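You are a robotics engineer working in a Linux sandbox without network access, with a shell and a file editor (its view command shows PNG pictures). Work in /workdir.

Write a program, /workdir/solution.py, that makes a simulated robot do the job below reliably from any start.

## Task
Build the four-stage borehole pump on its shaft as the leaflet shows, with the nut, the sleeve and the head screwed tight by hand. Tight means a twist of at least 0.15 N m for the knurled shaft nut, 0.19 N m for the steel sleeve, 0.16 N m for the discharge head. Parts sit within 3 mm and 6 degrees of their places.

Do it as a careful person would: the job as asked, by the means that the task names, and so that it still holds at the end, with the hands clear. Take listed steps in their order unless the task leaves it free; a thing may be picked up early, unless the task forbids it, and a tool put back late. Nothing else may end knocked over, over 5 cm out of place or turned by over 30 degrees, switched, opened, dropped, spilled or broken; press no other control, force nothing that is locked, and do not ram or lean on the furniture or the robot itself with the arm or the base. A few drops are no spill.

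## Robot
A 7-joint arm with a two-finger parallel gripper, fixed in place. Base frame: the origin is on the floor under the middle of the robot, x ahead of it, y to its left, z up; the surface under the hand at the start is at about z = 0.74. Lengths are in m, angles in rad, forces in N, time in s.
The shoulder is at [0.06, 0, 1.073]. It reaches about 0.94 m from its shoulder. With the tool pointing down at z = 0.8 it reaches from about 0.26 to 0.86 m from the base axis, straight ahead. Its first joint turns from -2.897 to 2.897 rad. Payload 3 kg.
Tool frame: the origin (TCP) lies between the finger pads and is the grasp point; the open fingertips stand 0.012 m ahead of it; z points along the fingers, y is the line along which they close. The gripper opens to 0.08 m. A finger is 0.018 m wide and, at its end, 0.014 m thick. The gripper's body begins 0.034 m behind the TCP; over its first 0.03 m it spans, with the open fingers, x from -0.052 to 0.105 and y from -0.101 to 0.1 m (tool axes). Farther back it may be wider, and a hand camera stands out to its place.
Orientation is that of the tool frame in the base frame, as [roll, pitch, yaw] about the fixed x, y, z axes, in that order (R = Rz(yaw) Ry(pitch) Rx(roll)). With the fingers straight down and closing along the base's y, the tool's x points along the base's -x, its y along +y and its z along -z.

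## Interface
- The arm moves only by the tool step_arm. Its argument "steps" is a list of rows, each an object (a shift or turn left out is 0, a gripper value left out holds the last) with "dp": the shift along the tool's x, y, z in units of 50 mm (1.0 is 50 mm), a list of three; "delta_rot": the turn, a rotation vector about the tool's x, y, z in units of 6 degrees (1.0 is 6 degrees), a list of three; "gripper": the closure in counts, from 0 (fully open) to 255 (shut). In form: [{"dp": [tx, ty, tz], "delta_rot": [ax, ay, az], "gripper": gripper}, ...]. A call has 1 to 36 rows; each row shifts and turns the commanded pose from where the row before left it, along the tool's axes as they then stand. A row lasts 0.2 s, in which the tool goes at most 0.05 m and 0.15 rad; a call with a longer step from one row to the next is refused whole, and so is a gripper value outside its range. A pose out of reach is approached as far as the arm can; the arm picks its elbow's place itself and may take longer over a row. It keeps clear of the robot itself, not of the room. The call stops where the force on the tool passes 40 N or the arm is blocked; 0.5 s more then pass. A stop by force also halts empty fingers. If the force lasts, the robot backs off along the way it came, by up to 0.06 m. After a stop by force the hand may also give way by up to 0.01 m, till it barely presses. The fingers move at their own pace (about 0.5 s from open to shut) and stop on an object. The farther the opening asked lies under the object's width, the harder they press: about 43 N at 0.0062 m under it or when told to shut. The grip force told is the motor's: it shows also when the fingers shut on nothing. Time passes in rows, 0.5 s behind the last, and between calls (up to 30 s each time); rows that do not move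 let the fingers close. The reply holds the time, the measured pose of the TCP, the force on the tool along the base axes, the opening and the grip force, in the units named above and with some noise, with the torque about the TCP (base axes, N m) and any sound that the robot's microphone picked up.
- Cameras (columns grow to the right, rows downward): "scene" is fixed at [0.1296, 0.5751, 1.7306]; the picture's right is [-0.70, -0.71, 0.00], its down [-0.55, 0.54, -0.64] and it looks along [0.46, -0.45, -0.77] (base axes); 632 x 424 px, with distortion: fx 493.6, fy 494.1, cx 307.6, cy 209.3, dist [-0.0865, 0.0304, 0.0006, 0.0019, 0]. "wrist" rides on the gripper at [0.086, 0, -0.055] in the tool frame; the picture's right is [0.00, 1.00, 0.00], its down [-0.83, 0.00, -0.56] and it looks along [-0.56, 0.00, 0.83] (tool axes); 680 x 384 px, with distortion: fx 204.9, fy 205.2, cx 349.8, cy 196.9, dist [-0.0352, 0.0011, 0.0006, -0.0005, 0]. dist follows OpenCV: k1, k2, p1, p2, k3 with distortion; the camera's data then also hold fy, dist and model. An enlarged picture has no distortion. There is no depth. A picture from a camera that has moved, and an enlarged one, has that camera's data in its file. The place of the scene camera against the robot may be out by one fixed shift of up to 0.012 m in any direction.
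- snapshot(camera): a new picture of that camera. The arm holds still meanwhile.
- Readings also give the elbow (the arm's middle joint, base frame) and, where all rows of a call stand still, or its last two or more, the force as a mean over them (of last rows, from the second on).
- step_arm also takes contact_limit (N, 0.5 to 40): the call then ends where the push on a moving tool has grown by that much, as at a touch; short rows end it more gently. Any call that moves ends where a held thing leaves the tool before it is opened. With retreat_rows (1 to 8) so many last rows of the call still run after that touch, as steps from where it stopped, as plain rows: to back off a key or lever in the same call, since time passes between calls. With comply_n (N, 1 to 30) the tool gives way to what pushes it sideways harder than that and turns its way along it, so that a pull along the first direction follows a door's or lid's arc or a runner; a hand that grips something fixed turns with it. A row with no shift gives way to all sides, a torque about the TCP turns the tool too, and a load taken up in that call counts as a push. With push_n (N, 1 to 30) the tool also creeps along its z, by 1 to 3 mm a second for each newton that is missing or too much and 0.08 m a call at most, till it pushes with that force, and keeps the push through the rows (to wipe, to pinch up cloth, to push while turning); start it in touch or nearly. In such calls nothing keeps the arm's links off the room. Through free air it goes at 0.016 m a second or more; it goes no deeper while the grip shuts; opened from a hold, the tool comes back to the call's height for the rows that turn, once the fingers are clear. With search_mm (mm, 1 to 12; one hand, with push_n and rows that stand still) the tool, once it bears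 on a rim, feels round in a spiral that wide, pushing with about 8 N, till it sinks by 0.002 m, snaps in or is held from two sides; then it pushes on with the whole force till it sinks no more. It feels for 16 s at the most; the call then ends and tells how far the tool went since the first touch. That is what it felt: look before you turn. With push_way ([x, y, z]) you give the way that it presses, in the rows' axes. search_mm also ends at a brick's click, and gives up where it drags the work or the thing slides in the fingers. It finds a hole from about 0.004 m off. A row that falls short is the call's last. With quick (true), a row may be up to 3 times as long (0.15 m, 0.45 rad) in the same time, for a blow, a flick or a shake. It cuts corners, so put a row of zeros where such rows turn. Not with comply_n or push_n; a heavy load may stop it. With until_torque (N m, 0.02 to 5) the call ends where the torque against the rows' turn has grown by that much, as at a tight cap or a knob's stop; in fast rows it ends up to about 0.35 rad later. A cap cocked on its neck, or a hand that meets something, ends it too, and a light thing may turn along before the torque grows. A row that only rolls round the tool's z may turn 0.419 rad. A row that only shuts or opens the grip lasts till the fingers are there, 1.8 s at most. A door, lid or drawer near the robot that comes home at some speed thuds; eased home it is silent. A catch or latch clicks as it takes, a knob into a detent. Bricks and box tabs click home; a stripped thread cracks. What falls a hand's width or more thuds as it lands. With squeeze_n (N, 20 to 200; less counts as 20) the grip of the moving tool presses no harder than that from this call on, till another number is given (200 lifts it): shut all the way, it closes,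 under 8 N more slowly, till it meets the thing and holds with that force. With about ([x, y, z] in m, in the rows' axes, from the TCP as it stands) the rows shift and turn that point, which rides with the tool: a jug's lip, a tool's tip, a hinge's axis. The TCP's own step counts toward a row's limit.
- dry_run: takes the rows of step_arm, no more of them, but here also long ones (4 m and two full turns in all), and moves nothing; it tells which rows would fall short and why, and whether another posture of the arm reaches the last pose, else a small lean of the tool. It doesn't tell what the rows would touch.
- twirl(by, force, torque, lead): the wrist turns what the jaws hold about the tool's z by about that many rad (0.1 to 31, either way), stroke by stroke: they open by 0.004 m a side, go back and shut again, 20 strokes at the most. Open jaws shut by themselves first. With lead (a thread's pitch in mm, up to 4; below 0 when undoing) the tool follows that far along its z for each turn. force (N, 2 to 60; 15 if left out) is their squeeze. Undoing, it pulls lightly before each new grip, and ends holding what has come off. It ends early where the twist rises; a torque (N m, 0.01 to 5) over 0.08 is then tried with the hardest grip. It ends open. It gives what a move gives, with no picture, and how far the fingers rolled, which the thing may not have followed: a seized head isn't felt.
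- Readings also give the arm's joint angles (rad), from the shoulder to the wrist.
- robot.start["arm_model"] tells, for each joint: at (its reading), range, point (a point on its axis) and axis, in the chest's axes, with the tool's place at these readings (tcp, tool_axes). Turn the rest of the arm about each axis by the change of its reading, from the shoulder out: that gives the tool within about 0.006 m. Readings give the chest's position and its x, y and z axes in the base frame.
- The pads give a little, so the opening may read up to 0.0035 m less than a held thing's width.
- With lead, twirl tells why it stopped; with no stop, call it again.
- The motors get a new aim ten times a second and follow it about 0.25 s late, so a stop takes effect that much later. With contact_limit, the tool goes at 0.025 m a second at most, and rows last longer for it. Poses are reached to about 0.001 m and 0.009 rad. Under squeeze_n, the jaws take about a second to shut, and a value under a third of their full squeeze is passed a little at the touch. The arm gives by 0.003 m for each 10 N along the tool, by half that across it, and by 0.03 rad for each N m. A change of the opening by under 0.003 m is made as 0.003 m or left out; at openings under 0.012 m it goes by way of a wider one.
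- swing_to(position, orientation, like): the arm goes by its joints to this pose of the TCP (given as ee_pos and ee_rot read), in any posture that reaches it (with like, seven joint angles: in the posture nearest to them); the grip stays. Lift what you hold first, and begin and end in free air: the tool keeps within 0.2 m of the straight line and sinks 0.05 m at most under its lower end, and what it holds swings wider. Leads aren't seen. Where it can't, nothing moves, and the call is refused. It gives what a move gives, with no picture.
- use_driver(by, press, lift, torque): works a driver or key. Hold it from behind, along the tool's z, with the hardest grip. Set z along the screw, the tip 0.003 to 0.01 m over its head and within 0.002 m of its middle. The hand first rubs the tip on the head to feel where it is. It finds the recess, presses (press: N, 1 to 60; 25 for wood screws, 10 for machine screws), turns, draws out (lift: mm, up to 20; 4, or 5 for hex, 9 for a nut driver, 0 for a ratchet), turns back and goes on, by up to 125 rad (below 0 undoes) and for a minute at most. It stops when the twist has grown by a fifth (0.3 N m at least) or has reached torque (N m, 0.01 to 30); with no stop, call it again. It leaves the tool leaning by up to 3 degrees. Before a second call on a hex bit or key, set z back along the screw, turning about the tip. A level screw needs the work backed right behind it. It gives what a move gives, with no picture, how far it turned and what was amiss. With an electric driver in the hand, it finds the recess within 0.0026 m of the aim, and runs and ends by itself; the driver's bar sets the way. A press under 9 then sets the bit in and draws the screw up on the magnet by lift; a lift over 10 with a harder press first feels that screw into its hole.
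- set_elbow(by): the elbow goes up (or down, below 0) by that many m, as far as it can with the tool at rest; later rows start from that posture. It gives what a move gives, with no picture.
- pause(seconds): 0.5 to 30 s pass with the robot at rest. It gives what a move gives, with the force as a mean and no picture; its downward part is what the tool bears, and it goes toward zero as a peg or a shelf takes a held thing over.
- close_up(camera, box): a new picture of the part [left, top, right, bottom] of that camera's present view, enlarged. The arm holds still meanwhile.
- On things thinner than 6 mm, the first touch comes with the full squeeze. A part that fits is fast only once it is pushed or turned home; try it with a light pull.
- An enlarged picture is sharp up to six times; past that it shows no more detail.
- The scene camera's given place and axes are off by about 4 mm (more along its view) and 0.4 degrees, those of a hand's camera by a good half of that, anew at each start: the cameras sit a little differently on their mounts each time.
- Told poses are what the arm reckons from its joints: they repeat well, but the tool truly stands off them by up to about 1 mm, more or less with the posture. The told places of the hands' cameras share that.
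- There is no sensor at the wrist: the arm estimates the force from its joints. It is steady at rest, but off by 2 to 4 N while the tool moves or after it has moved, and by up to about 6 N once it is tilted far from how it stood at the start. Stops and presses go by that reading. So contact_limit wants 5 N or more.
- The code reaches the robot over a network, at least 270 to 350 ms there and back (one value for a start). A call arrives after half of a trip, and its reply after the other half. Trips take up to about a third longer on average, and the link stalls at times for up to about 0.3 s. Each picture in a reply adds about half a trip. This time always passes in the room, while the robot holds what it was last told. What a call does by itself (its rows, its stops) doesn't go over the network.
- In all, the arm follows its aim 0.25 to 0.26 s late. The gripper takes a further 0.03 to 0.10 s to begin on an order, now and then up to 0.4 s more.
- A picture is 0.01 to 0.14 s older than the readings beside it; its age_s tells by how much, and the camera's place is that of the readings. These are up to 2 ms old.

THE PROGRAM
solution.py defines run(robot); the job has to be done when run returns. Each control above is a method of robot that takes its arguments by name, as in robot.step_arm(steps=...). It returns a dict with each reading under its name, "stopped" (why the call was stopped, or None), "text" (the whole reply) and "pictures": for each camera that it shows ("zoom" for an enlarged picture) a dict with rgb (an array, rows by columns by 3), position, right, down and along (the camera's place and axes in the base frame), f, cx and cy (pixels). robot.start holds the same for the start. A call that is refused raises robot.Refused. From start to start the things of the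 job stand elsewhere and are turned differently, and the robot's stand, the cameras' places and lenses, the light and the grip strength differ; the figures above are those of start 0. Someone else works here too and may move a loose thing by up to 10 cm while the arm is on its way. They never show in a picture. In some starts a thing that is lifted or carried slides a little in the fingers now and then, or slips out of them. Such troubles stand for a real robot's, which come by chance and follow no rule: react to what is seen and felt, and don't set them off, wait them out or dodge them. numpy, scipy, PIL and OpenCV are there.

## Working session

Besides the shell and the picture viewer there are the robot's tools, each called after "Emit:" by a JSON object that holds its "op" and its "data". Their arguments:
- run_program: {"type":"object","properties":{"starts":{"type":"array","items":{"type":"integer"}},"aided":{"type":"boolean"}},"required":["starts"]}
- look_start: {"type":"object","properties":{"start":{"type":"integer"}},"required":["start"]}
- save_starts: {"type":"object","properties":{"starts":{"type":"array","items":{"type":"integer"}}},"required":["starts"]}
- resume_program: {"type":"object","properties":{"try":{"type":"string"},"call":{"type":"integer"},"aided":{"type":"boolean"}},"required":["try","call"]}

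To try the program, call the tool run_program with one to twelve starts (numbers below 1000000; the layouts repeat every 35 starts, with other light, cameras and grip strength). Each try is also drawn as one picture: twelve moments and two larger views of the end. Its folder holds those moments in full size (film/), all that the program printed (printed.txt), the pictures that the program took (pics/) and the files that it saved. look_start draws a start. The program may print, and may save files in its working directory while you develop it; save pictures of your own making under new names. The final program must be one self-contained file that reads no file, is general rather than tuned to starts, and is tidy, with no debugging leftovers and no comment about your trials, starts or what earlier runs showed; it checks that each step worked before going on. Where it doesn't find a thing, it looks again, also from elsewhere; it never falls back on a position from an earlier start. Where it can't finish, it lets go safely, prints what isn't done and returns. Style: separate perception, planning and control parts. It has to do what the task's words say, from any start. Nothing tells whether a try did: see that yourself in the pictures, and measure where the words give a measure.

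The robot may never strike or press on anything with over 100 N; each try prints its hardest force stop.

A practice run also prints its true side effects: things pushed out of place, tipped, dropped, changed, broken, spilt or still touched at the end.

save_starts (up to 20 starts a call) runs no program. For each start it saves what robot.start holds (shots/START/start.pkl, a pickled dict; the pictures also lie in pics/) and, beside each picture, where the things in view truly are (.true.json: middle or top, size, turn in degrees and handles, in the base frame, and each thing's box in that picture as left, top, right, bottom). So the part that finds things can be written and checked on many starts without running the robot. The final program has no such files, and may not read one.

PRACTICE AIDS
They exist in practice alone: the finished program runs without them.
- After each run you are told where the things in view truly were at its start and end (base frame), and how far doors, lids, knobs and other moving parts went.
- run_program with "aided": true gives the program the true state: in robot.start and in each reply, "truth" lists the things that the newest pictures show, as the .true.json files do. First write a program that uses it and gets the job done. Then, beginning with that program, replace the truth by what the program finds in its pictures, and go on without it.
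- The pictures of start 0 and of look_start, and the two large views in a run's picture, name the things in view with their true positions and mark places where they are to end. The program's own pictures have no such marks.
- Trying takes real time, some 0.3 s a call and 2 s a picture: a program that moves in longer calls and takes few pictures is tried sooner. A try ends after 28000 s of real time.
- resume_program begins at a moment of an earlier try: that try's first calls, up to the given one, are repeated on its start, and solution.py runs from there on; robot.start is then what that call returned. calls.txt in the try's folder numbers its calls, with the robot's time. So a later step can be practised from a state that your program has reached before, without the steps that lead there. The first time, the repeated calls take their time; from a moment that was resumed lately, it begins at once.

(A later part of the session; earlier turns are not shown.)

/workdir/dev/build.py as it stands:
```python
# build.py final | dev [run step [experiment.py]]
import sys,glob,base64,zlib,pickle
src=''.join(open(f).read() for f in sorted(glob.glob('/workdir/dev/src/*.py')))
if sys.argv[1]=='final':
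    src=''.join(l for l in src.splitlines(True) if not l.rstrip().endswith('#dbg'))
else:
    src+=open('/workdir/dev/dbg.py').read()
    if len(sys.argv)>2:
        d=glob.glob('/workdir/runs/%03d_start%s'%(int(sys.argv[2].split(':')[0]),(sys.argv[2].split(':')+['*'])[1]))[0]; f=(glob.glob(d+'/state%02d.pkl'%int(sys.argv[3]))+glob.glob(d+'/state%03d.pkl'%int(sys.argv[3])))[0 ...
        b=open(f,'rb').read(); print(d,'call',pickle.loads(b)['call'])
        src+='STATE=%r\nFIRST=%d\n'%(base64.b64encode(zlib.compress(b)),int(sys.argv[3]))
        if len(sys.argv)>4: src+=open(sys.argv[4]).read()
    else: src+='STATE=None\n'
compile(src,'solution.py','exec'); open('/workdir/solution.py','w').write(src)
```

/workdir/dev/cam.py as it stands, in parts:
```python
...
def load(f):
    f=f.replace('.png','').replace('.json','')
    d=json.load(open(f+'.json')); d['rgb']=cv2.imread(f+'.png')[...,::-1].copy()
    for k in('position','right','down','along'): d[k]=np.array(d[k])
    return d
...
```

```bash
cd /workdir && sed -n 1,330p dev/src/80_job.py
```

```text
# ======================================================================================
# The job
# ======================================================================================

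@dataclass(frozen=True)
class Step:
    """One step of the leaflet. Heights are those of the part's foot over the bench, in mm:
    where it belongs, where it meets what guides it, and from where on it may be let go.
    A screwed part has a `thread` of that length and counts as tight from `twist` N m on.
    A `loose` part only stands on the one below, and can be pushed aside or off. `slack` is how
    far off the pump's axis a part can come to lie, and `play` how far it may."""
    kind: Kind
    home: float
    gate: float
    caught: float
    thread: float = 0.0
    pitch: float = 0.0
    twist: float = 0.0
    loose: bool = False
    slack: float = 0.0
    play: float = 1.6

    @property
    def top(self):
        return over_bench(self.home) + self.kind.shape.height

    def over_home(self, pose):
        return (pose.p[2] - over_bench(self.home)) / MM

    def is_placed(self, pose, axis):
        """Whether the part is home, or on its thread."""
        return (self.over_home(pose) < self.thread + 2.2 and lean_of(pose.R) < 4 * DEG
                and gap(pose.p, axis.p) < self.play * MM)


STAGES = [step for foot in (53, 75, 97, 119)
          for step in (Step(IMPELLER, foot + 1, 154, 147),
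                       Step(BOWL, foot, max(foot + 24, 120), foot + 100, slack=4, play=2.2))]
BUSH_STEP = Step(BUSH, 142, 154, 148)
NUT_STEP = Step(NUT, 153.3, 166, 161.5, thread=5.7, pitch=1.0, twist=0.15)
SEAT_STEP = Step(SEAT, 140.7, 146, 144, loose=True, slack=5)
VALVE_STEP = Step(VALVE, 173, 180, 176, loose=True, slack=5, play=2.2)
SLEEVE_STEP = Step(SLEEVE, 45, 180, 53, thread=4.5, pitch=1.5, twist=0.19)
HEAD_STEP = Step(HEAD, 178.8, 188, 185.5, thread=4.5, pitch=1.5, twist=0.16)
STEPS = STAGES + [BUSH_STEP, NUT_STEP, SEAT_STEP, VALVE_STEP, SLEEVE_STEP, HEAD_STEP]

PALM_CLEAR_Z = SHAFT_TOP - 0.029
LOOK_ALIKES = (HEAD, VALVE, NUT)
CARRYING_PACE = 0.7
TRIES_PER_STEP = 12


def over_bench(millimetres):
    return TABLE_Z + millimetres * MM


class Builder:
    def __init__(self, robot):
        self.arm = Arm(robot)
        self.bench = None
        self.axis = None
        self.surveys = 0
        self.tops = {}
        self.blocked = []
        self.done = 0
        self.to_undo = []
        self.unchecked = False

    # ---- getting about ----

    def crossing(self, goal, height=None):
        """The way across the bench to over a goal; none is needed for a goal straight above or below."""
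        arm = self.arm
        if gap(goal.p, arm.pose.p) < 0.015 and np.linalg.norm(rotvec(goal.R @ arm.pose.R.T)) < 0.2:
            return []
        return plan_crossing(self.bench, arm.terms, arm_terms(goal), arm.load, height)

    def go(self, goal, height=None, opening=None, elbow_up=False):
        """Goes up, across and down to a pose."""
        arm, way = self.arm, self.crossing(goal, height)
        pace = CARRYING_PACE if arm.load else 1.0
        if way:
            if not arm.is_at(way[0]):
                arm.move(way[0], pace)
            arm.move(way[-1], pace, opening, via=way[1:-1])
        if elbow_up:
            arm.raise_elbow()
        if not way or not arm.is_at(goal, 0.004):
            arm.move(goal, pace, opening)

    def look_from(self, viewpoint):
        """Takes the empty, open hand to a pose high over the bench."""
        self.go(viewpoint, opening=0.08)
        if self.arm.straighten():
            self.go(viewpoint)

    def first_in_reach(self, tools):
        """The index of the first of these poses that the arm can be brought to; None if none."""
        for index, tool in enumerate(itertools.islice(tools, 30)):
            if self.arm.reaches(self.crossing(backed_off(tool)) + [backed_off(tool), tool]):
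                return index
        return None

    # ---- getting to know the bench ----

    def find_pump(self):
        """Finds the stand, measures its shaft and calibrates the wrist camera on it."""
        scene = self.arm.scene()
        for rough in self.stand_guesses(scene):
            self.go(tool_over(rough - 0.06 * unit(rough - SHOULDER), 1.08), 1.08, opening=0.08)
            wide = self.arm.snapshot()
            rough = find_stand(Patch(wide, rough, 0.3))
            if rough is None:
                continue
            stand, quality = locate_stand(self.arm.close_up(rough + 0.03 * UP, 0.1), rough)
            log("stand", stand.p, heading(stand.R[:, 0]), quality)  #dbg
            if quality > 0.5 and self.measure_shaft(stand):
                self.bench.leaflet = find_leaflet([scene, wide], self.bench.stand)
                log("leaflet", self.bench.leaflet and self.bench.leaflet.p)  #dbg
                return
        raise Trouble("the pump stand was not found")

    def stand_guesses(self, scene):
        """Where to look for the stand: where the scene camera sees it, then all along the bench."""
        sight = scene.pose.R[:, 2]
        middle = scene.pose.p + sight * (TABLE_Z - scene.pose.p[2]) / sight[2]
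        seen = find_stand(Patch(scene, middle, 0.45))
        if seen is not None:
            yield seen
        for turn in (0, 0.4, -0.4, 0.8, -0.8):
            yield tool_pose(heading(middle - SHOULDER) + turn, 0.58, TABLE_Z).p

    def measure_shaft(self, stand):
        overviews, tip_views = [], []
        for roll in np.array([-90, 0, 90, 180]) * DEG:
            self.go(tool_over(stand.p, SHAFT_TOP + 0.045, roll), SHAFT_TOP + 0.045)
            overviews.append(self.arm.close_up(stand.p + 0.03 * UP, 0.075))
            tip_views.append(self.arm.close_up(stand.at_height(SHAFT_TOP - 0.012).p, 0.018))
        stand, mount, quality = calibrate(overviews, tip_views, stand)
        axis, tip_quality = locate_shaft(tip_views, stand)
        log("calib", stand.p, heading(stand.R[:, 0]), mount, quality)  #dbg
        log("hex", (axis.p - stand.p) / MM, tip_quality, heading(axis.R[:, 0]) / DEG)  #dbg
        if quality < SURE_FIT or tip_quality < 0.45:
            return False
        self.arm.mount, self.axis, self.bench = mount, axis, Bench(stand, None)
        return True

    def survey(self, enough=lambda: False):
        """Looks over the bench from several places, other ones each time."""
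        away = heading(self.bench.stand.p - SHOULDER)
        shift, inward = ((0, 0), (0.17, 0.06), (-0.17, 0), (0.55, 0.06), (-0.4, 0.06))[self.surveys % 5]
        self.surveys += 1
        for turn, radius in ((0, 0.68), (0.42, 0.68), (0.5, 0.42), (0, 0.38), (-0.5, 0.42), (-0.42, 0.68)):
            self.look_from(tool_pose(away + turn + shift, radius - inward * (radius < 0.5), 1.06))
            self.bench.update(self.arm.snapshot())
            if enough():
                break
        log("survey", [(t.kind.name.split()[-1], *t.centre[:2].round(3).tolist()) for t in self.bench.things])  #dbg

    # ---- finding a part ----

    def candidates(self, kind):
        things = [t for t in self.bench.things if t.kind is kind and gap(t.centre, SHOULDER) < 1.0]
        return sorted(things, key=lambda t: gap(t.centre, self.bench.stand.p))

    def sight(self, kind, first=None):
        """Finds a part of this kind and measures its pose from above."""
        for _ in range(5):
            if not self.candidates(kind):
                self.survey(enough=lambda: self.candidates(kind))
            things = self.candidates(kind)
            if not things and kind in LOOK_ALIKES:
                things = [t for other in LOOK_ALIKES for t in self.candidates(other)]
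            if not things:
                continue
            thing = first if first in things else next((t for t in things if can_grasp(self.bench, t)), things[0])
            thing = self.examine(thing)
            if thing and thing.kind is kind:
                return thing
        raise Trouble(f"no {kind.name} was found within reach")

    def examine(self, thing):
        """Looks closely at a thing and records what is really there."""
        self.look_from(viewpoint_for(thing.centre, self.arm.roll))
        found = self.identify(thing)
        if found is None:
            self.bench.forget(thing)
            self.bench.update(self.arm.snapshot())
            nearby = [t for t in self.candidates(thing.kind) if gap(t.centre, thing.centre) < 0.015]
            found = self.identify(nearby[0]) if nearby else None
            for unconfirmed in nearby:
                self.bench.forget(unconfirmed)
        if found:
            found = self.right_way_round(found)
            self.bench.forget(thing)
            self.bench.note(found)
        return found

    def identify(self, thing):
        shape = thing.kind.shape
        view = self.arm.close_up(thing.centre, max(shape.radius, shape.height / 2) + 0.022)
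        others = [k for k in LOOK_ALIKES if k is not thing.kind] if thing.kind in LOOK_ALIKES else []
        return recognise(view, thing, [thing.kind] + others, 0.022)

    def either_end(self, kind):
        return kind.even and kind not in self.tops

    def right_way_round(self, thing):
        """Gives a part whose ends look alike the ends that it is known to have, else the handy ones."""
        kind, axis = thing.kind, thing.pose.R[:, 2]
        if kind in self.tops and abs(axis @ self.tops[kind]) < 0.5:
            del self.tops[kind]
        return thing.turned_over() if kind.even and axis @ self.tops.get(kind, UP) < 0 else thing

    def note_top(self, load):
        """Remembers where a part's top end, if it is known, points as it leaves the fingers."""
        if load.kind in self.tops:
            self.tops[load.kind] = (self.arm.pose @ load.pose).R[:, 2]

    # ---- handling a part ----

    def pick(self, thing):
        """Takes a thing from the bench; tells whether it is held upright and straight."""
        kind, shape = thing.kind, thing.kind.shape
        grasps, trial = itertools.tee(
            untried_first(plan_grasps(self.bench, thing, self.arm.roll, self.either_end(kind)), self.blocked))
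        index = self.first_in_reach(grasp.tool for grasp in trial)
        if index is None:
            raise Trouble(f"there is no way to grasp the {kind.name}")
        grasp = next(itertools.islice(grasps, index, None))
        log("  grasp", arm_terms(grasp.tool), grasp.straight, round(grasp.opening, 3), round(grasp.cost, 1))  #dbg
        self.go(backed_off(grasp.tool), opening=grasp.opening, elbow_up=arm_room(self.bench, grasp.tool) < 0.04)
        view = self.arm.close_up(thing.centre, max(shape.radius, shape.height / 2) + 0.012)
        pose, quality = locate_near(view, thing, 0.006)
        log("  hover", (pose.p - thing.pose.p)[:2] / MM, round(quality, 2))  #dbg
        if quality < GOOD_FIT:
            raise Trouble(f"the {kind.name} is no longer where it was")
        tool = follow_part(grasp, thing.pose, pose)
        thing.pose = pose
        if not self.arm.feel(tool, limit=8):
            self.blocked.append(tool)
            raise Trouble(f"the hand touched something on its way to the {kind.name}")
        if not self.arm.grip(thing, grasp.width):
            self.arm.release()
            raise Trouble(f"the fingers missed the {kind.name}")
        self.bench.forget(thing)
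        return grasp.straight

    def measure_load(self):
        """Measures how the held part really sits between the fingers; tells whether that worked."""
        arm, shape = self.arm, self.arm.load.kind.shape
        thing = arm.load.moved(arm.pose)
        view = arm.close_up(thing.centre, max(shape.radius, shape.height / 2) + 0.016)
        pose, quality = locate_in_hand(view, arm.pose, thing)
        found = arm.pose.inverse() @ pose
        log("  in hand", (found.p - arm.load.pose.p) / MM, rotvec(found.R @ arm.load.pose.R.T) / DEG, round(quality, 2))  #dbg
        if quality > 0.45:
            arm.load = Thing(thing.kind, found)
        return quality > 0.45

    def set_down(self):
        """Puts the held part on a free place, as nearly upright as it can, and lets go of it."""
        arm, kind = self.arm, self.arm.load.kind
        for _ in range(2):
            tools, trial = itertools.tee(
                plan_set_down(self.bench, arm.load, self.either_end(kind), arm.load.moved(arm.pose).centre, arm.roll))
            index = self.first_in_reach(trial)
            if index is None:
                raise Trouble(f"there is no place to put the {kind.name} down")
            tool = next(itertools.islice(tools, index, None))
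            log("  set down", arm_terms(tool), round(lean_of((tool @ arm.load.pose).R) / DEG))  #dbg
            self.go(tool.shifted(0.025 * UP))
            before = arm.load
            self.measure_load()
            if np.abs(arm.load.outline() - before.outline()).max() < 0.003:
                break
        arm.feel(tool.shifted(-0.001 * UP), limit=8)
        thing = arm.load.moved(arm.pose)
        self.note_top(arm.load)
        arm.release()
        arm.move(backed_off(arm.pose), pace=0.4)
        lean = kind.comes_to_rest(lean_of(thing.pose.R))
        thing.pose = resting_at(kind.shape, thing.centre, heading(thing.pose.R[:, 2]), lean)
        self.bench.note(thing)
        return thing

    def move_aside(self, thing):
        """Takes a thing to a free place, if it is still there."""
        thing = self.examine(thing)
        if thing:
            self.pick(thing)
            self.set_down()

    def rake_in(self, thing):
        """Draws a thing that the fingers cannot get at nearer, with the end of the sleeve."""
        arm = self.arm
        held = Thing(SLEEVE, Pose(SLEEVE.grip_height * UP, DOWN))
        if thing.kind is SLEEVE or not self.candidates(SLEEVE) or not plan_raking(self.bench, held, thing, 0.0):
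            self.bench.forget(thing)
            raise Trouble(f"the {thing.kind.name} lies out of reach")
        self.fetch(SLEEVE)
        for _ in range(2):
            self.measure_load()
            pulls = plan_raking(self.bench, arm.load, thing, arm.roll)
            index = self.first_in_reach(start for start, _ in pulls)
            if index is None:
                raise Trouble(f"the sleeve does not reach the {thing.kind.name}")
            start, end = pulls[index]
            log("  rake", arm_terms(start), arm_terms(end), len(pulls))  #dbg
            self.go(start.shifted(0.025 * UP))
        if arm.feel(start, limit=8):
            arm.feel(end)
        self.bench.note(thing.moved(Pose((arm.pose.p - start.p) * [0.8, 0.8, 0])))
        self.bench.forget(thing)
        self.set_down()

    def make_room_for(self, thing):
        """Moves a neighbour that keeps the hand from a thing, or else the thing itself."""
        for neighbour in things_in_the_way(self.bench, thing):
            if can_grasp(self.bench, neighbour):
                return self.move_aside(neighbour)
        self.rake_in(thing)

    def fetch(self, kind):
        """Gets a part of this kind into the hand, upright and straight."""
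        thing = None
        for _ in range(8):
            thing = self.sight(kind, first=thing)
```

```bash
cd /workdir && sed -n 330,606p dev/src/80_job.py
```

```text
            thing = self.sight(kind, first=thing)
            if not can_grasp(self.bench, thing):
                self.make_room_for(thing)
            elif self.pick(thing):
                return
            else:
                thing = self.set_down()
        raise Trouble(f"the {kind.name} could not be stood upright")

    def bring_in(self):
        """Moves the parts that the pump will hide by their turn, while they can still be reached."""
        for thing in list(self.bench.things):
            later = [index for index, step in enumerate(STEPS) if step.kind is thing.kind and index > self.done]
            if later:
                grown_up = self.bench.with_only([thing], max(step.top for step in STEPS[:later[-1]]))
                if not can_grasp(grown_up, thing, tight_ones=False) and can_grasp(self.bench, thing):
                    log("  bring in", thing.kind.name, thing.centre)  #dbg
                    self.move_aside(thing)

    # ---- working on the pump ----

    def mount(self, step):
        """Guides the held part onto the pump and lets go of it."""
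        arm, kind = self.arm, step.kind
        above = max(self.bench.stack_top, SHAFT_TOP) + 0.012
        axis = plan_mounting(self.axis.at_height(above), arm.load, arm.roll)
        self.unchecked = True
        for _ in range(4):
            self.go(axis @ arm.load.pose.inverse())
            if not self.measure_load() or lean_of(DOWN @ arm.load.pose.R) > 8 * DEG:
                raise Trouble(f"the {kind.name} sits askew in the fingers")
            tool = axis @ arm.load.pose.inverse()
            drop = tool.p[2] - above
            arm.settle(tool.shifted(-0.008 * UP))
            gate = tool.at_height(over_bench(step.gate + 1.5) + drop)
            if arm.feel(gate):
                arm.settle(gate)
                arm.feel(tool.at_height(max(over_bench(step.home - 0.5) + drop, PALM_CLEAR_Z)), limit=12)
            log("  foot at", (arm.pose.p[2] - drop - TABLE_Z) / MM)  #dbg
            if arm.pose.p[2] - drop < over_bench(step.caught):
                return arm.release()
            arm.feel(tool, limit=15)
        raise Trouble(f"the {kind.name} does not go onto the pump")

    def look_on_pump(self, step, highest):
        """The pose of the step's part on the pump, its foot at most so high; None if not there."""
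        shape, home, highest = step.kind.shape, over_bench(step.home), over_bench(highest)
        height = max(highest + shape.height, SHAFT_TOP, self.bench.stack_top) + 0.04
        near = gap(self.arm.pose.p, self.axis.p) < 0.02
        self.go(tool_over(self.axis.p, height, self.arm.easy_roll), height if near else max(height, TRAVEL_Z))
        view = self.arm.close_up(self.axis.at_height((home + highest) / 2 + 0.7 * shape.height).p,
                                 shape.radius + 0.02 + 0.3 * (highest - home))
        pose, quality = locate_on_pump(view, step.kind, self.axis, step.slack * MM, home - 0.003, highest)
        log("  on pump", (pose.p - self.axis.at_height(home).p) / MM, lean_of(pose.R) / DEG, round(quality, 2))  #dbg
        if step.kind is BOWL and step.over_home(pose) < 10:
            _, uncovered = locate_on_pump(view, IMPELLER, self.axis, 0, home - 0.002, home + 0.004)
            quality *= quality > uncovered
        return pose if quality > GOOD_FIT else None

    def inspect(self, step, anywhere=False):
        """Looks for the step's part about its place, and higher up where it may have stuck."""
        heights = [step.home + step.thread + 6, max(step.gate, 166) + 2]
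        for highest in heights[::-1] if anywhere else heights:
            pose = self.look_on_pump(step, highest)
            if pose is not None:
                return pose
        return None

    def take_position(self, kind, pose):
        """Brings the open fingers round a part on the pump, in line with the shaft."""
        tool = tool_over(self.axis.p, pose.p[2] + kind.grip_height, self.arm.easy_roll)
        self.go(tool.shifted(0.025 * UP), tool.p[2] + 0.025, opening=kind.width + 0.016)
        self.arm.feel(tool, limit=8)
        self.arm.settle(tool, tolerance=0.0006)

    def screw_tight(self, step, pose):
        """Turns a part till it is seen to be home and felt to be tight. Tells whether it came
        tight, or only spins in its place. Twice the twist that counts as tight is asked for
        at first, and less where the fingers slip before they get there."""
        margins, stalled = [2.0, 1.25, 1.05], False
        for _ in range(9):
            self.take_position(step.kind, pose)
            left = max(step.over_home(pose), 0)
            is_down = left < 1.5 or stalled
            tight = self.arm.twirl(by=min(5 + 10 * left / step.pitch, 31), force=40 if is_down else 15,
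                                   torque=margins[0] * step.twist, lead=step.pitch)
            pose = self.inspect(step)
            if pose is None:
                raise Trouble(f"the {step.kind.name} is no longer on the pump")
            if tight and step.over_home(pose) < 1.8:
                return True
            stalled = step.over_home(pose) > left - 0.7
            if is_down and stalled:
                del margins[0]
            if not margins:
                break
        if step.over_home(pose) > 1.8:
            self.to_undo = [step]
            raise Trouble(f"the {step.kind.name} does not go down its thread")
        return False

    def lift_off(self, kind, pose, width):
        """Shuts the fingers on a part on the pump and draws it up; tells whether it came."""
        arm = self.arm
        if not arm.grip(self.right_way_round(Thing(kind, pose)), width):
            arm.release()
            raise Trouble(f"the fingers missed the {kind.name} on the pump")
        start, rise = arm.pose, max(self.bench.stack_top, SHAFT_TOP) + 0.012 - pose.p[2]
        is_loose = arm.feel(start.shifted(0.008 * UP), limit=15, pace=0.02)
        if is_loose and any(arm.feel(start.shifted(rise * UP), limit=15) for _ in range(3)):
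            return True
        arm.feel(start)
        arm.release()
        return False

    def take_off(self, step, pose):
        """Gets a part off the pump into the hand, unscrewing it where that is needed."""
        kind, arm = step.kind, self.arm
        for attempt in range(6):
            self.take_position(kind, pose)
            is_free = step is not SLEEVE_STEP and attempt == 0 or step.over_home(pose) > step.thread - 0.8
            if step.thread and (not is_free or attempt % 2):
                arm.twirl(by=-12, force=25, torque=6 * step.twist, lead=-step.pitch)
                is_free = arm.opening < kind.width + 0.002
                pose = pose.at_height(arm.pose.p[2] - kind.grip_height)
            if (is_free or not step.thread) and self.lift_off(kind, pose, kind.width):
                return
            pose = self.inspect(step)
            if pose is None:
                break
        raise Trouble(f"the {kind.name} does not come off the pump")

    def take_off_sideways(self, kind, pose):
        """Takes a part to the bench that sits too low on the shaft to be reached from above."""
        upright = self.axis.at_height(pose.p[2])
        tools = side_grasps(self.bench, Thing(kind, upright), self.arm.roll)
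        index = self.first_in_reach(tools)
        if index is None:
            raise Trouble(f"the {kind.name} is stuck where the fingers cannot reach it")
        log("  side grasp", arm_terms(tools[index]))  #dbg
        self.go(backed_off(tools[index]), opening=kind.width + 0.022, elbow_up=True)
        if not self.arm.feel(tools[index], limit=8):
            raise Trouble(f"the hand touched something on its way to the {kind.name}")
        if not self.lift_off(kind, upright, kind.width):
            raise Trouble(f"the {kind.name} does not come off the pump")
        self.set_down()

    def clear_top(self, step):
        """Feels for a part that has lodged on the pump too much askew to be recognised, and
        takes it to the bench."""
        arm, kind = self.arm, step.kind
        tool = tool_over(self.axis.p, over_bench(step.gate - 3) + kind.grip_height, arm.easy_roll)
        self.go(tool.shifted(0.035 * UP), tool.p[2] + 0.035, opening=min(kind.width + 0.03, 0.08))
        arm.feel(tool, limit=8)
        if not arm.meets_something(0.6 * kind.width):
            arm.release()
        elif self.lift_off(kind, self.axis.at_height(arm.pose.p[2] - kind.grip_height), arm.opening):
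            self.set_down()

    def undo(self, step):
        """Takes the step's part off the pump again and puts it on the bench."""
        pose = self.inspect(step, anywhere=True)
        if pose is not None:
            self.take_off(step, pose)
            self.set_down()

    def turn_over(self, step):
        """The step's part finds no thread: the part whose ends look alike is upside down. It has
        to come off again, with what is on it."""
        culprit = SLEEVE_STEP if step is HEAD_STEP else step
        self.tops[culprit.kind] = -UP
        self.to_undo = STEPS[STEPS.index(culprit):self.done + 1][::-1]
        self.done = STEPS.index(culprit)
        raise Trouble(f"no thread is found; the {culprit.kind.name} has to be turned over")

    def is_in_place(self, step):
        pose = self.inspect(step)
        return pose is not None and step.is_placed(pose, self.axis)

    def loose_parts_stand(self):
        """Checks the loose parts that are on the pump by now, and goes back to one that is not."""
        for index, step in enumerate(STEPS[:self.done]):
            if step.loose and not self.is_in_place(step):
                self.done = index
                return False
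        return True

    def complete(self, step):
        """Does one step of the leaflet, or what is left of it, and checks it."""
        pose = self.inspect(step, anywhere=True) if self.unchecked else None
        if self.unchecked and pose is None:
            self.clear_top(step)
            if step in (VALVE_STEP, SLEEVE_STEP) and not self.loose_parts_stand():
                return
        self.unchecked = pose is not None
        if pose is None or not step.is_placed(pose, self.axis):
            if pose is None:
                self.fetch(step.kind)
            elif pose.p[2] + step.kind.grip_height < PALM_CLEAR_Z:
                self.take_off_sideways(step.kind, pose)
                self.fetch(step.kind)
            else:
                self.take_off(step, pose)
            self.mount(step)
            pose = self.inspect(step)
            if pose is None or not step.is_placed(pose, self.axis):
                raise Trouble(f"the {step.kind.name} is not in its place")
            if step in (NUT_STEP, HEAD_STEP) and step.over_home(pose) < step.thread / 2:
                self.turn_over(step)
        if step is SLEEVE_STEP and not self.is_in_place(VALVE_STEP):
            self.to_undo, self.done = [SLEEVE_STEP], STEPS.index(SEAT_STEP)
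            raise Trouble("the check valve has left its seat")
        if step.thread and not self.screw_tight(step, pose):
            if step in (NUT_STEP, HEAD_STEP):
                self.turn_over(step)
            raise Trouble(f"the {step.kind.name} does not come tight")
        self.bench.stack_top = max(self.bench.stack_top, step.top)
        self.done += 1

    def empty_hand(self):
        """After a trouble: puts down what the fingers still hold, or looks where it has fallen."""
        load = self.arm.load
        if self.arm.still_holds():
            self.set_down()
        elif load:
            self.note_top(load)
            self.survey()

    def assemble(self):
        """Works through the steps. After a trouble, the step is taken up again from what is seen."""
        troubles, reached = 0, self.done
        while self.done < len(STEPS):
            checkpoint(self, self.done)  #dbg
            try:
                self.empty_hand()
                if self.to_undo:
                    self.undo(self.to_undo[0])
                    del self.to_undo[0]
                else:
                    if troubles == 0:
                        self.bring_in()
                    self.complete(STEPS[self.done])
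                self.unchecked = self.done < reached
            except Trouble as trouble:
                print(f"Step {self.done + 1}: {trouble}.")
                troubles += 1
                if troubles == TRIES_PER_STEP:
                    raise
            if self.done > reached:
                troubles, reached = 0, self.done

    def withdraw(self):
        """Lets go of anything that is still held, on the bench, and lifts the hand clear."""
        arm = self.arm
        if arm.still_holds():
            try:
                self.set_down()
            except Trouble:
                arm.feel(arm.pose.at_height(TABLE_Z), limit=8)
                arm.release()
        self.go(arm.pose.at_height(max(arm.pose.p[2], 1.08)))


def run(robot):
    builder = Builder(robot)
    try:
        builder.find_pump()
        builder.survey()
        builder.assemble()
        print("The pump is built.")
    except Trouble as trouble:
        left = ", ".join(step.kind.name for step in STEPS[builder.done:])
        print(f"Stopped because {trouble}. Not done: {left}.")
    try:
        builder.withdraw()
    except Trouble as trouble:
        print(f"The hand could not be withdrawn: {trouble}.")
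```

```bash
cd /workdir && grep -h -o "limit at [0-9]* N" runs/0[4-7]*_start*/printed.txt | awk '{print $3}' | sort -n | uniq -c; grep -B3 -A1 -E "limit at (5[0-9]|[6-9][0-9]|1[0-9][0-9]) N" runs/0[4-7]*_start*/printed.txt | cut -c1-230 | head -80; ls runs/071_start57 | head; ls runs/071_start57/pics | sed -n '225,240p'
```

```text
     14 40
      1 42
      4 46
      1 65
runs/071_start57/printed.txt-[521 1239 p114]   grasp [-0.2843  0.3992  0.768   0.0608 -0.0626  0.7704] False 0.074 3.4
runs/071_start57/printed.txt-[524 1247 p115]   hover [ 0.659  -0.1827] 0.93
runs/071_start57/printed.txt-[525 1250 p115]    feel [ 0.2475 -0.1079  0.4   ] [-1.8  1.9  1.2]
runs/071_start57/printed.txt:[526 1252 p115]    ! stopped in row 1: the force on the tool passed its limit at 65 N (the  None [ 0.4439 -0.1117  0.7688] [-0.1  2.   0.3] 0.0686 
runs/071_start57/printed.txt-[526 1252 p115]    grip first 0.0686 0.1
calls.txt
film
film.png
pics
printed.txt
solution.py
state030.pkl
state048.pkl
state071.pkl
state092.pkl
563_zoom.json
563_zoom.png
569_zoom.json
569_zoom.png
571_zoom.json
571_zoom.png
574_zoom.json
574_zoom.png
578_zoom.json
578_zoom.png
586_zoom.json
586_zoom.png
589_zoom.json
589_zoom.png
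595_zoom.json
595_zoom.png
```

```bash
cd /workdir && ls runs/071_start57/pics | grep -E "^5[123]" ; python3 - <<'E'
from PIL import Image
import glob
fs=[f for f in sorted(glob.glob('runs/071_start57/pics/5[23]*_zoom.png'))][:4]
print(fs)
ims=[Image.open(f).convert('RGB') for f in fs]
w,h=ims[0].size
o=Image.new('RGB',(2*w,2*h))
for i,im in enumerate(ims): o.paste(im,((i%2)*w,(i//2)*h))
o.save('/tmp/a.png')
E
```

```text
513_zoom.json
513_zoom.png
523_zoom.json
523_zoom.png
530_zoom.json
530_zoom.png
['runs/071_start57/pics/523_zoom.png', 'runs/071_start57/pics/530_zoom.png']
```

View /tmp/a.png

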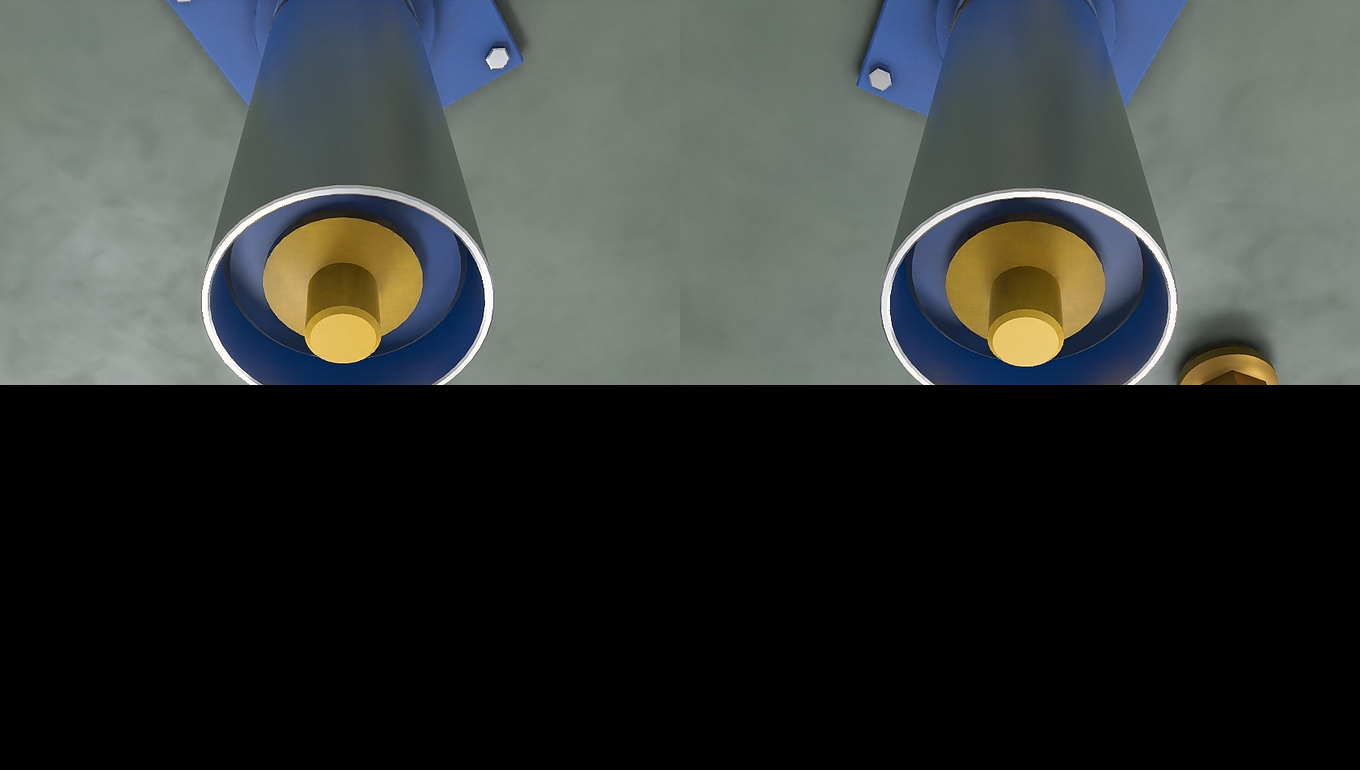

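```bash
cd /workdir && ls runs/071_start57/pics/*.png | wc -l; python3 - <<'E'
from PIL import Image
import glob
al=sorted(glob.glob('runs/071_start57/pics/*.png'))
print([a.split('/')[-1] for a in al[110:122]])
fs=al[114:118]
ims=[Image.open(f).convert('RGB') for f in fs]
w,h=680,384
o=Image.new('RGB',(2*w,2*h))
for i,im in enumerate(ims): o.paste(im.resize((w,h)),((i%2)*w,(i//2)*h))
o.save('/tmp/a.png')
E
```

```text
157
['558_zoom.png', '561_zoom.png', '563_zoom.png', '569_zoom.png', '571_zoom.png', '574_zoom.png', '578_zoom.png', '586_zoom.png', '589_zoom.png', '595_zoom.png', '598_zoom.png', '605_zoom.png']
```

View /tmp/a.png

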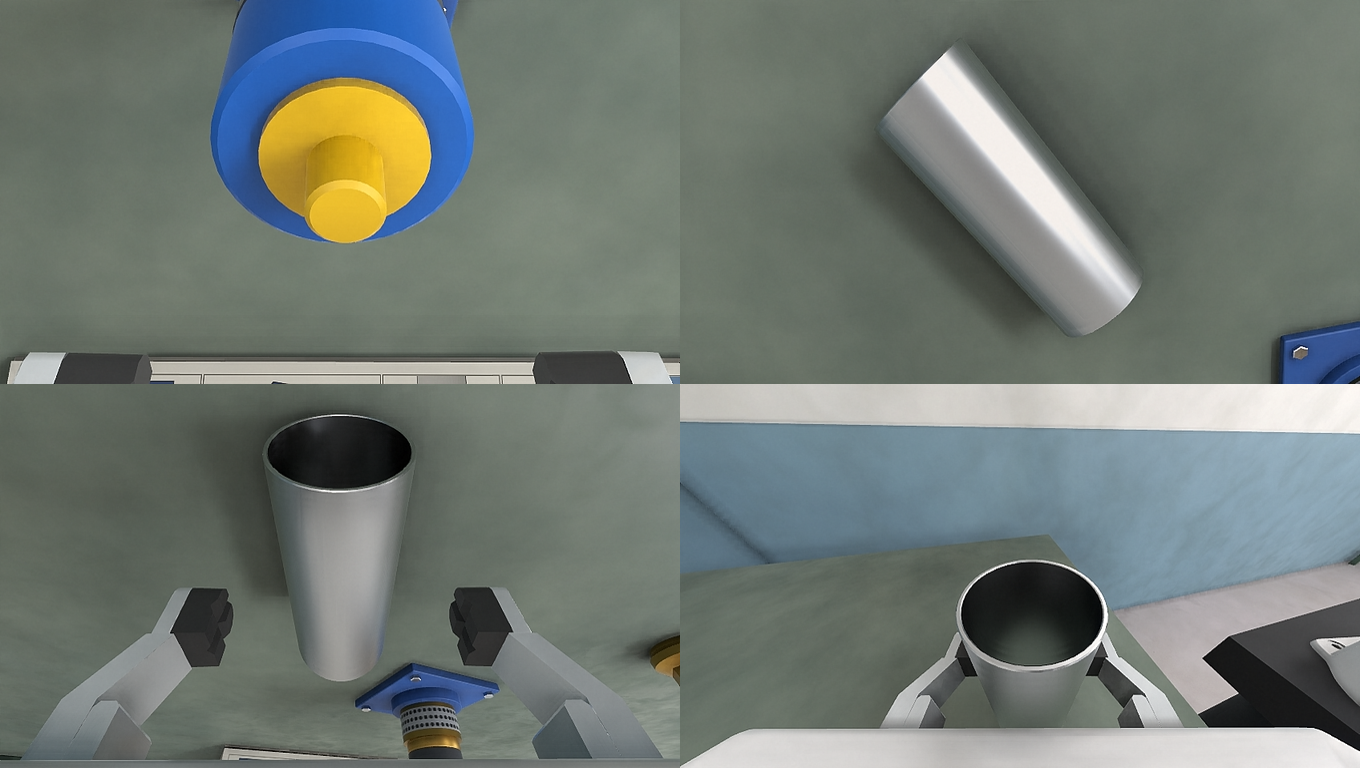

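```bash
cd /workdir && ls shots | tr '\n' ' '; f=$(ls shots/3/pics/*scene*.true.json | head -1); python3 -c "
import json,sys
d=json.load(open('$f'))
for t in (d if isinstance(d,list) else d.get('things',d)): 
    if 'sleeve' in json.dumps(t) or 'nut' in json.dumps(t): print(t)
"; for r in 059 060 071; do for d in runs/${r}_start*; do echo -n "$(basename $d):$(grep -c 'turned over' $d/printed.txt)/$(grep -c 'sleeve has to be turned' $d/printed.txt) "; done; echo; done
```

```text
0 1 10 11 12 13 14 15 16 17 18 19 2 3 4 5 6 7 8 9 {'name': 'knurled shaft nut', 'centre': [0.745, -0.076, 0.746], 'size': [0.022, 0.022, 0.012], 'yaw': -22.0, 'tilt': 0, 'foot_top_z': [0.74, 0.752], 'box': [337, 193, 344, 201]}
{'name': 'steel sleeve', 'centre': [0.44, -0.342, 0.768], 'size': [0.056, 0.056, 0.141], 'yaw': 35.0, 'tilt': 90, 'foot_top_z': [0.74, 0.796], 'box': [350, 278, 379, 342]}
059_start183:0/0 059_start184:1/1 059_start185:0/0 059_start186:1/1 059_start187:1/1 059_start188:1/1 059_start189:0/0 059_start190:0/0 059_start191:0/0 059_start192:1/1 059_start193:1/1 059_start194:1/1 
060_start20:0/0 060_start21:0/0 060_start22:1/1 060_start23:1/1 060_start24:1/1 060_start25:0/0 060_start26:1/1 060_start27:0/0 060_start28:1/1 060_start29:2/1 
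071_start55:1/1 071_start56:0/0 071_start57:2/2 071_start58:1/1 071_start59:1/1 071_start60:1/1 071_start61:1/1 071_start62:1/1 071_start63:1/1 071_start64:0/0 071_start90:1/1 071_start93:1/1 
```

```bash
cd /workdir && python3 - <<'E'
import json,glob,re,collections
info={}
for s in range(20):
    f=sorted(glob.glob(f'shots/{s}/pics/*scene*.true.json'))[0]
    d=json.load(open(f))
    for t in (d if isinstance(d,list) else d.get('things',d)):
        if 'sleeve' in t['name']: info[s]=t
res=collections.defaultdict(list)
for d in sorted(glob.glob('runs/0[3-7]*_start*')):
    s=int(d.split('start')[1])
    try: p=open(d+'/printed.txt').read()
    except: continue
    if 'The pump is built' not in p: continue
    if p.count('STEP 0')==0 and 'STEP' in p: continue
    res[s%35].append(int('sleeve has to be turned' in p)+ (10 if 'sleeve slipped' in p else 0))
for s in sorted(res):
    t=info.get(s)
    print(s, t and (t['tilt'],t['yaw'],t['centre']), res[s])
E
```

```text
0 (90, 14.0, [0.54, -0.221, 0.768]) [10, 11, 1, 1, 11, 1]
1 (90, 129.0, [0.778, 0.343, 0.768]) [0, 0, 0, 0, 0, 0]
2 (90, -154.0, [0.555, -0.293, 0.768]) [0, 0, 0, 0, 0, 0]
3 (90, 35.0, [0.44, -0.342, 0.768]) [10, 0, 1, 1, 1, 1]
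4 (90, -177.0, [0.808, 0.339, 0.768]) [0, 0, 0, 0, 0]
5 (90, 6.0, [0.801, 0.023, 0.768]) [10, 0, 1, 11, 1, 1]
6 (90, -180.0, [0.175, -0.683, 0.768]) [0, 0, 11, 0, 10, 11]
7 (90, -51.0, [0.794, -0.429, 0.768]) [0, 0, 10, 1, 1, 1]
8 (90, -175.0, [0.6, -0.141, 0.768]) [0, 0, 0, 0, 0]
9 (90, -6.0, [0.702, 0.053, 0.768]) [10, 0, 1, 1, 1, 1]
10 (90, 171.0, [0.798, 0.374, 0.768]) [0, 0, 0, 0, 0, 0]
11 (90, -30.0, [0.71, 0.176, 0.768]) [0, 0, 1, 1, 1]
12 (90, -31.0, [0.712, 0.099, 0.768]) [0, 0, 0, 1, 11, 1, 1]
13 (90, -10.0, [0.605, -0.554, 0.768]) [0, 11, 1, 1, 11]
14 (90, -172.0, [0.663, 0.168, 0.768]) [0, 10, 0, 0, 0, 0]
15 (90, 179.0, [0.423, -0.106, 0.768]) [10, 0, 0, 0, 0, 0]
16 (90, -175.0, [0.785, -0.433, 0.768]) [0, 0, 0, 0, 1, 0]
17 (90, 88.0, [0.858, 0.353, 0.768]) [0, 1, 11, 1, 1]
18 (90, -27.0, [0.489, 0.041, 0.768]) [0, 1, 11, 1, 1]
19 (90, 31.0, [0.704, -0.288, 0.768]) [0, 1, 1, 1, 1]
20 None [11, 1, 1]
21 None [0, 0]
22 None [1, 11]
23 None [1, 1, 1]
24 None [1, 1]
25 None [10, 0, 1]
26 None [11, 1]
27 None [0]
28 None [1, 1]
29 None [1, 0]
```

```bash
cd /workdir && grep -n -i -B1 -A3 "sleeve" runs/071_start56/printed.txt | head -40; ls runs/071_start56; ls start0 start0/pics; ls dev dev/exp | head -80
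```

```text
4-[17 26 p12] leaflet [ 0.8183 -0.0373  0.74  ]
5:[30 57 p18] survey [('impeller', 0.673, 0.246), ('bush', 0.568, 0.363), ('seat', 0.514, 0.29), ('bowl', 0.439, 0.042), ('valve', 0.433, 0.191), ('bowl', 0.463, -0.266), ('bowl', 0.463, -0.094), ('impeller', 0.583, 0.08), ('sleeve', 0.72, -0.399), ('head', 0.762, -0.167), ('bowl', 0.631, -0.232), ('impeller', 0.633, -0.156), ('impeller', 0.723, 0.062), ('nut', 0.699, -0.169)]
6-[30 57 p18] STEP 0 stage impeller [-0.274, 0.438, -0.291, 1.513, 0.129, 1.216, -0.073]
7-[32 62 p19]   look stage impeller [ 0.6344 -0.154   0.751 ] [1.   2.29] 0 [0.91, 0.91, 0.56]
8-[33 62 p19]   grasp [-0.2619  0.5946  0.764   0.     -0.     -0.1907] True 0.034 0.2
--
188-[323 721 p70]   on pump [-1.1375  0.36    0.4226] 0.04134524707661057 0.96
189:[323 721 p70] STEP 12 steel sleeve [0.569, 0.134, -0.67, 2.176, 0.106, 0.864, 0.098]
190-[327 731 p70]    swung [-0.53  0.41 -0.01  1.48  0.    1.25  0.17]
191:[329 733 p71]   look steel sleeve [ 0.7203 -0.3983  0.768 ] [0.3602 0.3309] 90 [0.77, 0.3, 0.77]
192-[330 733 p71]   grasp [-0.5368  0.736   0.768  -0.0113 -0.0865 -0.1298] False 0.074 3.3
193-[333 740 p72]   hover [ 0.7143 -0.5054] 0.85
194-[334 744 p72]    feel [ 0.0511 -0.3335 -0.4   ] [1.6 0.6 0.9]
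--
199-[342 761 p73]    feel [-0.0112  0.195   0.6304] [-0.5  1.7 -4.5]
200:[347 770 p74]   look steel sleeve [ 0.5221 -0.2904  0.8105] [0.2692 0.7143] 0 [0.84, 0.84]
201-[348 770 p74]   grasp [-0.5611  0.5458  0.876  -0.      0.     -1.0097] True 0.074 0.0
202-[350 772 p75]   hover [ 0.2118 -0.3273] 0.85
203-[351 776 p75]    feel [ 0.12 -1.35 -0.8 ] [-0.4  0.7  0.6]
calls.txt
film
film.png
pics
printed.txt
solution.py
state030.pkl
state051.pkl
state074.pkl
state094.pkl
state114.pkl
state137.pkl
state159.pkl
state183.pkl
state201.pkl
state223.pkl
state275.pkl
state301.pkl
state323.pkl
state389.pkl
start0:
pics

start0/pics:
000_scene.json
000_scene.png
000_wrist.json
000_wrist.png
dev:
benches.pkl
brief.sh
build.py
cam.py
core0.py
dbg.py
exp
final_37.py
final_58.py
final_60.py
lib.py
mont.py
short.sh
src
src_051
src_053
src_057
src_060
src_v1
sub.py
x0.py
x1.py

dev/exp:
flip.py
flipnut.py
head1.py
head2.py
head3.py
lodged.py
near.py
nut.py
one.py
onestep.py
pull.py
rake.py
rest.py
stand.py
tip.py
unflip.py
```

```bash
cd /workdir && python3 dev/build.py dev && cp -r dev/src dev/src_071
```

```text
(no output)
```

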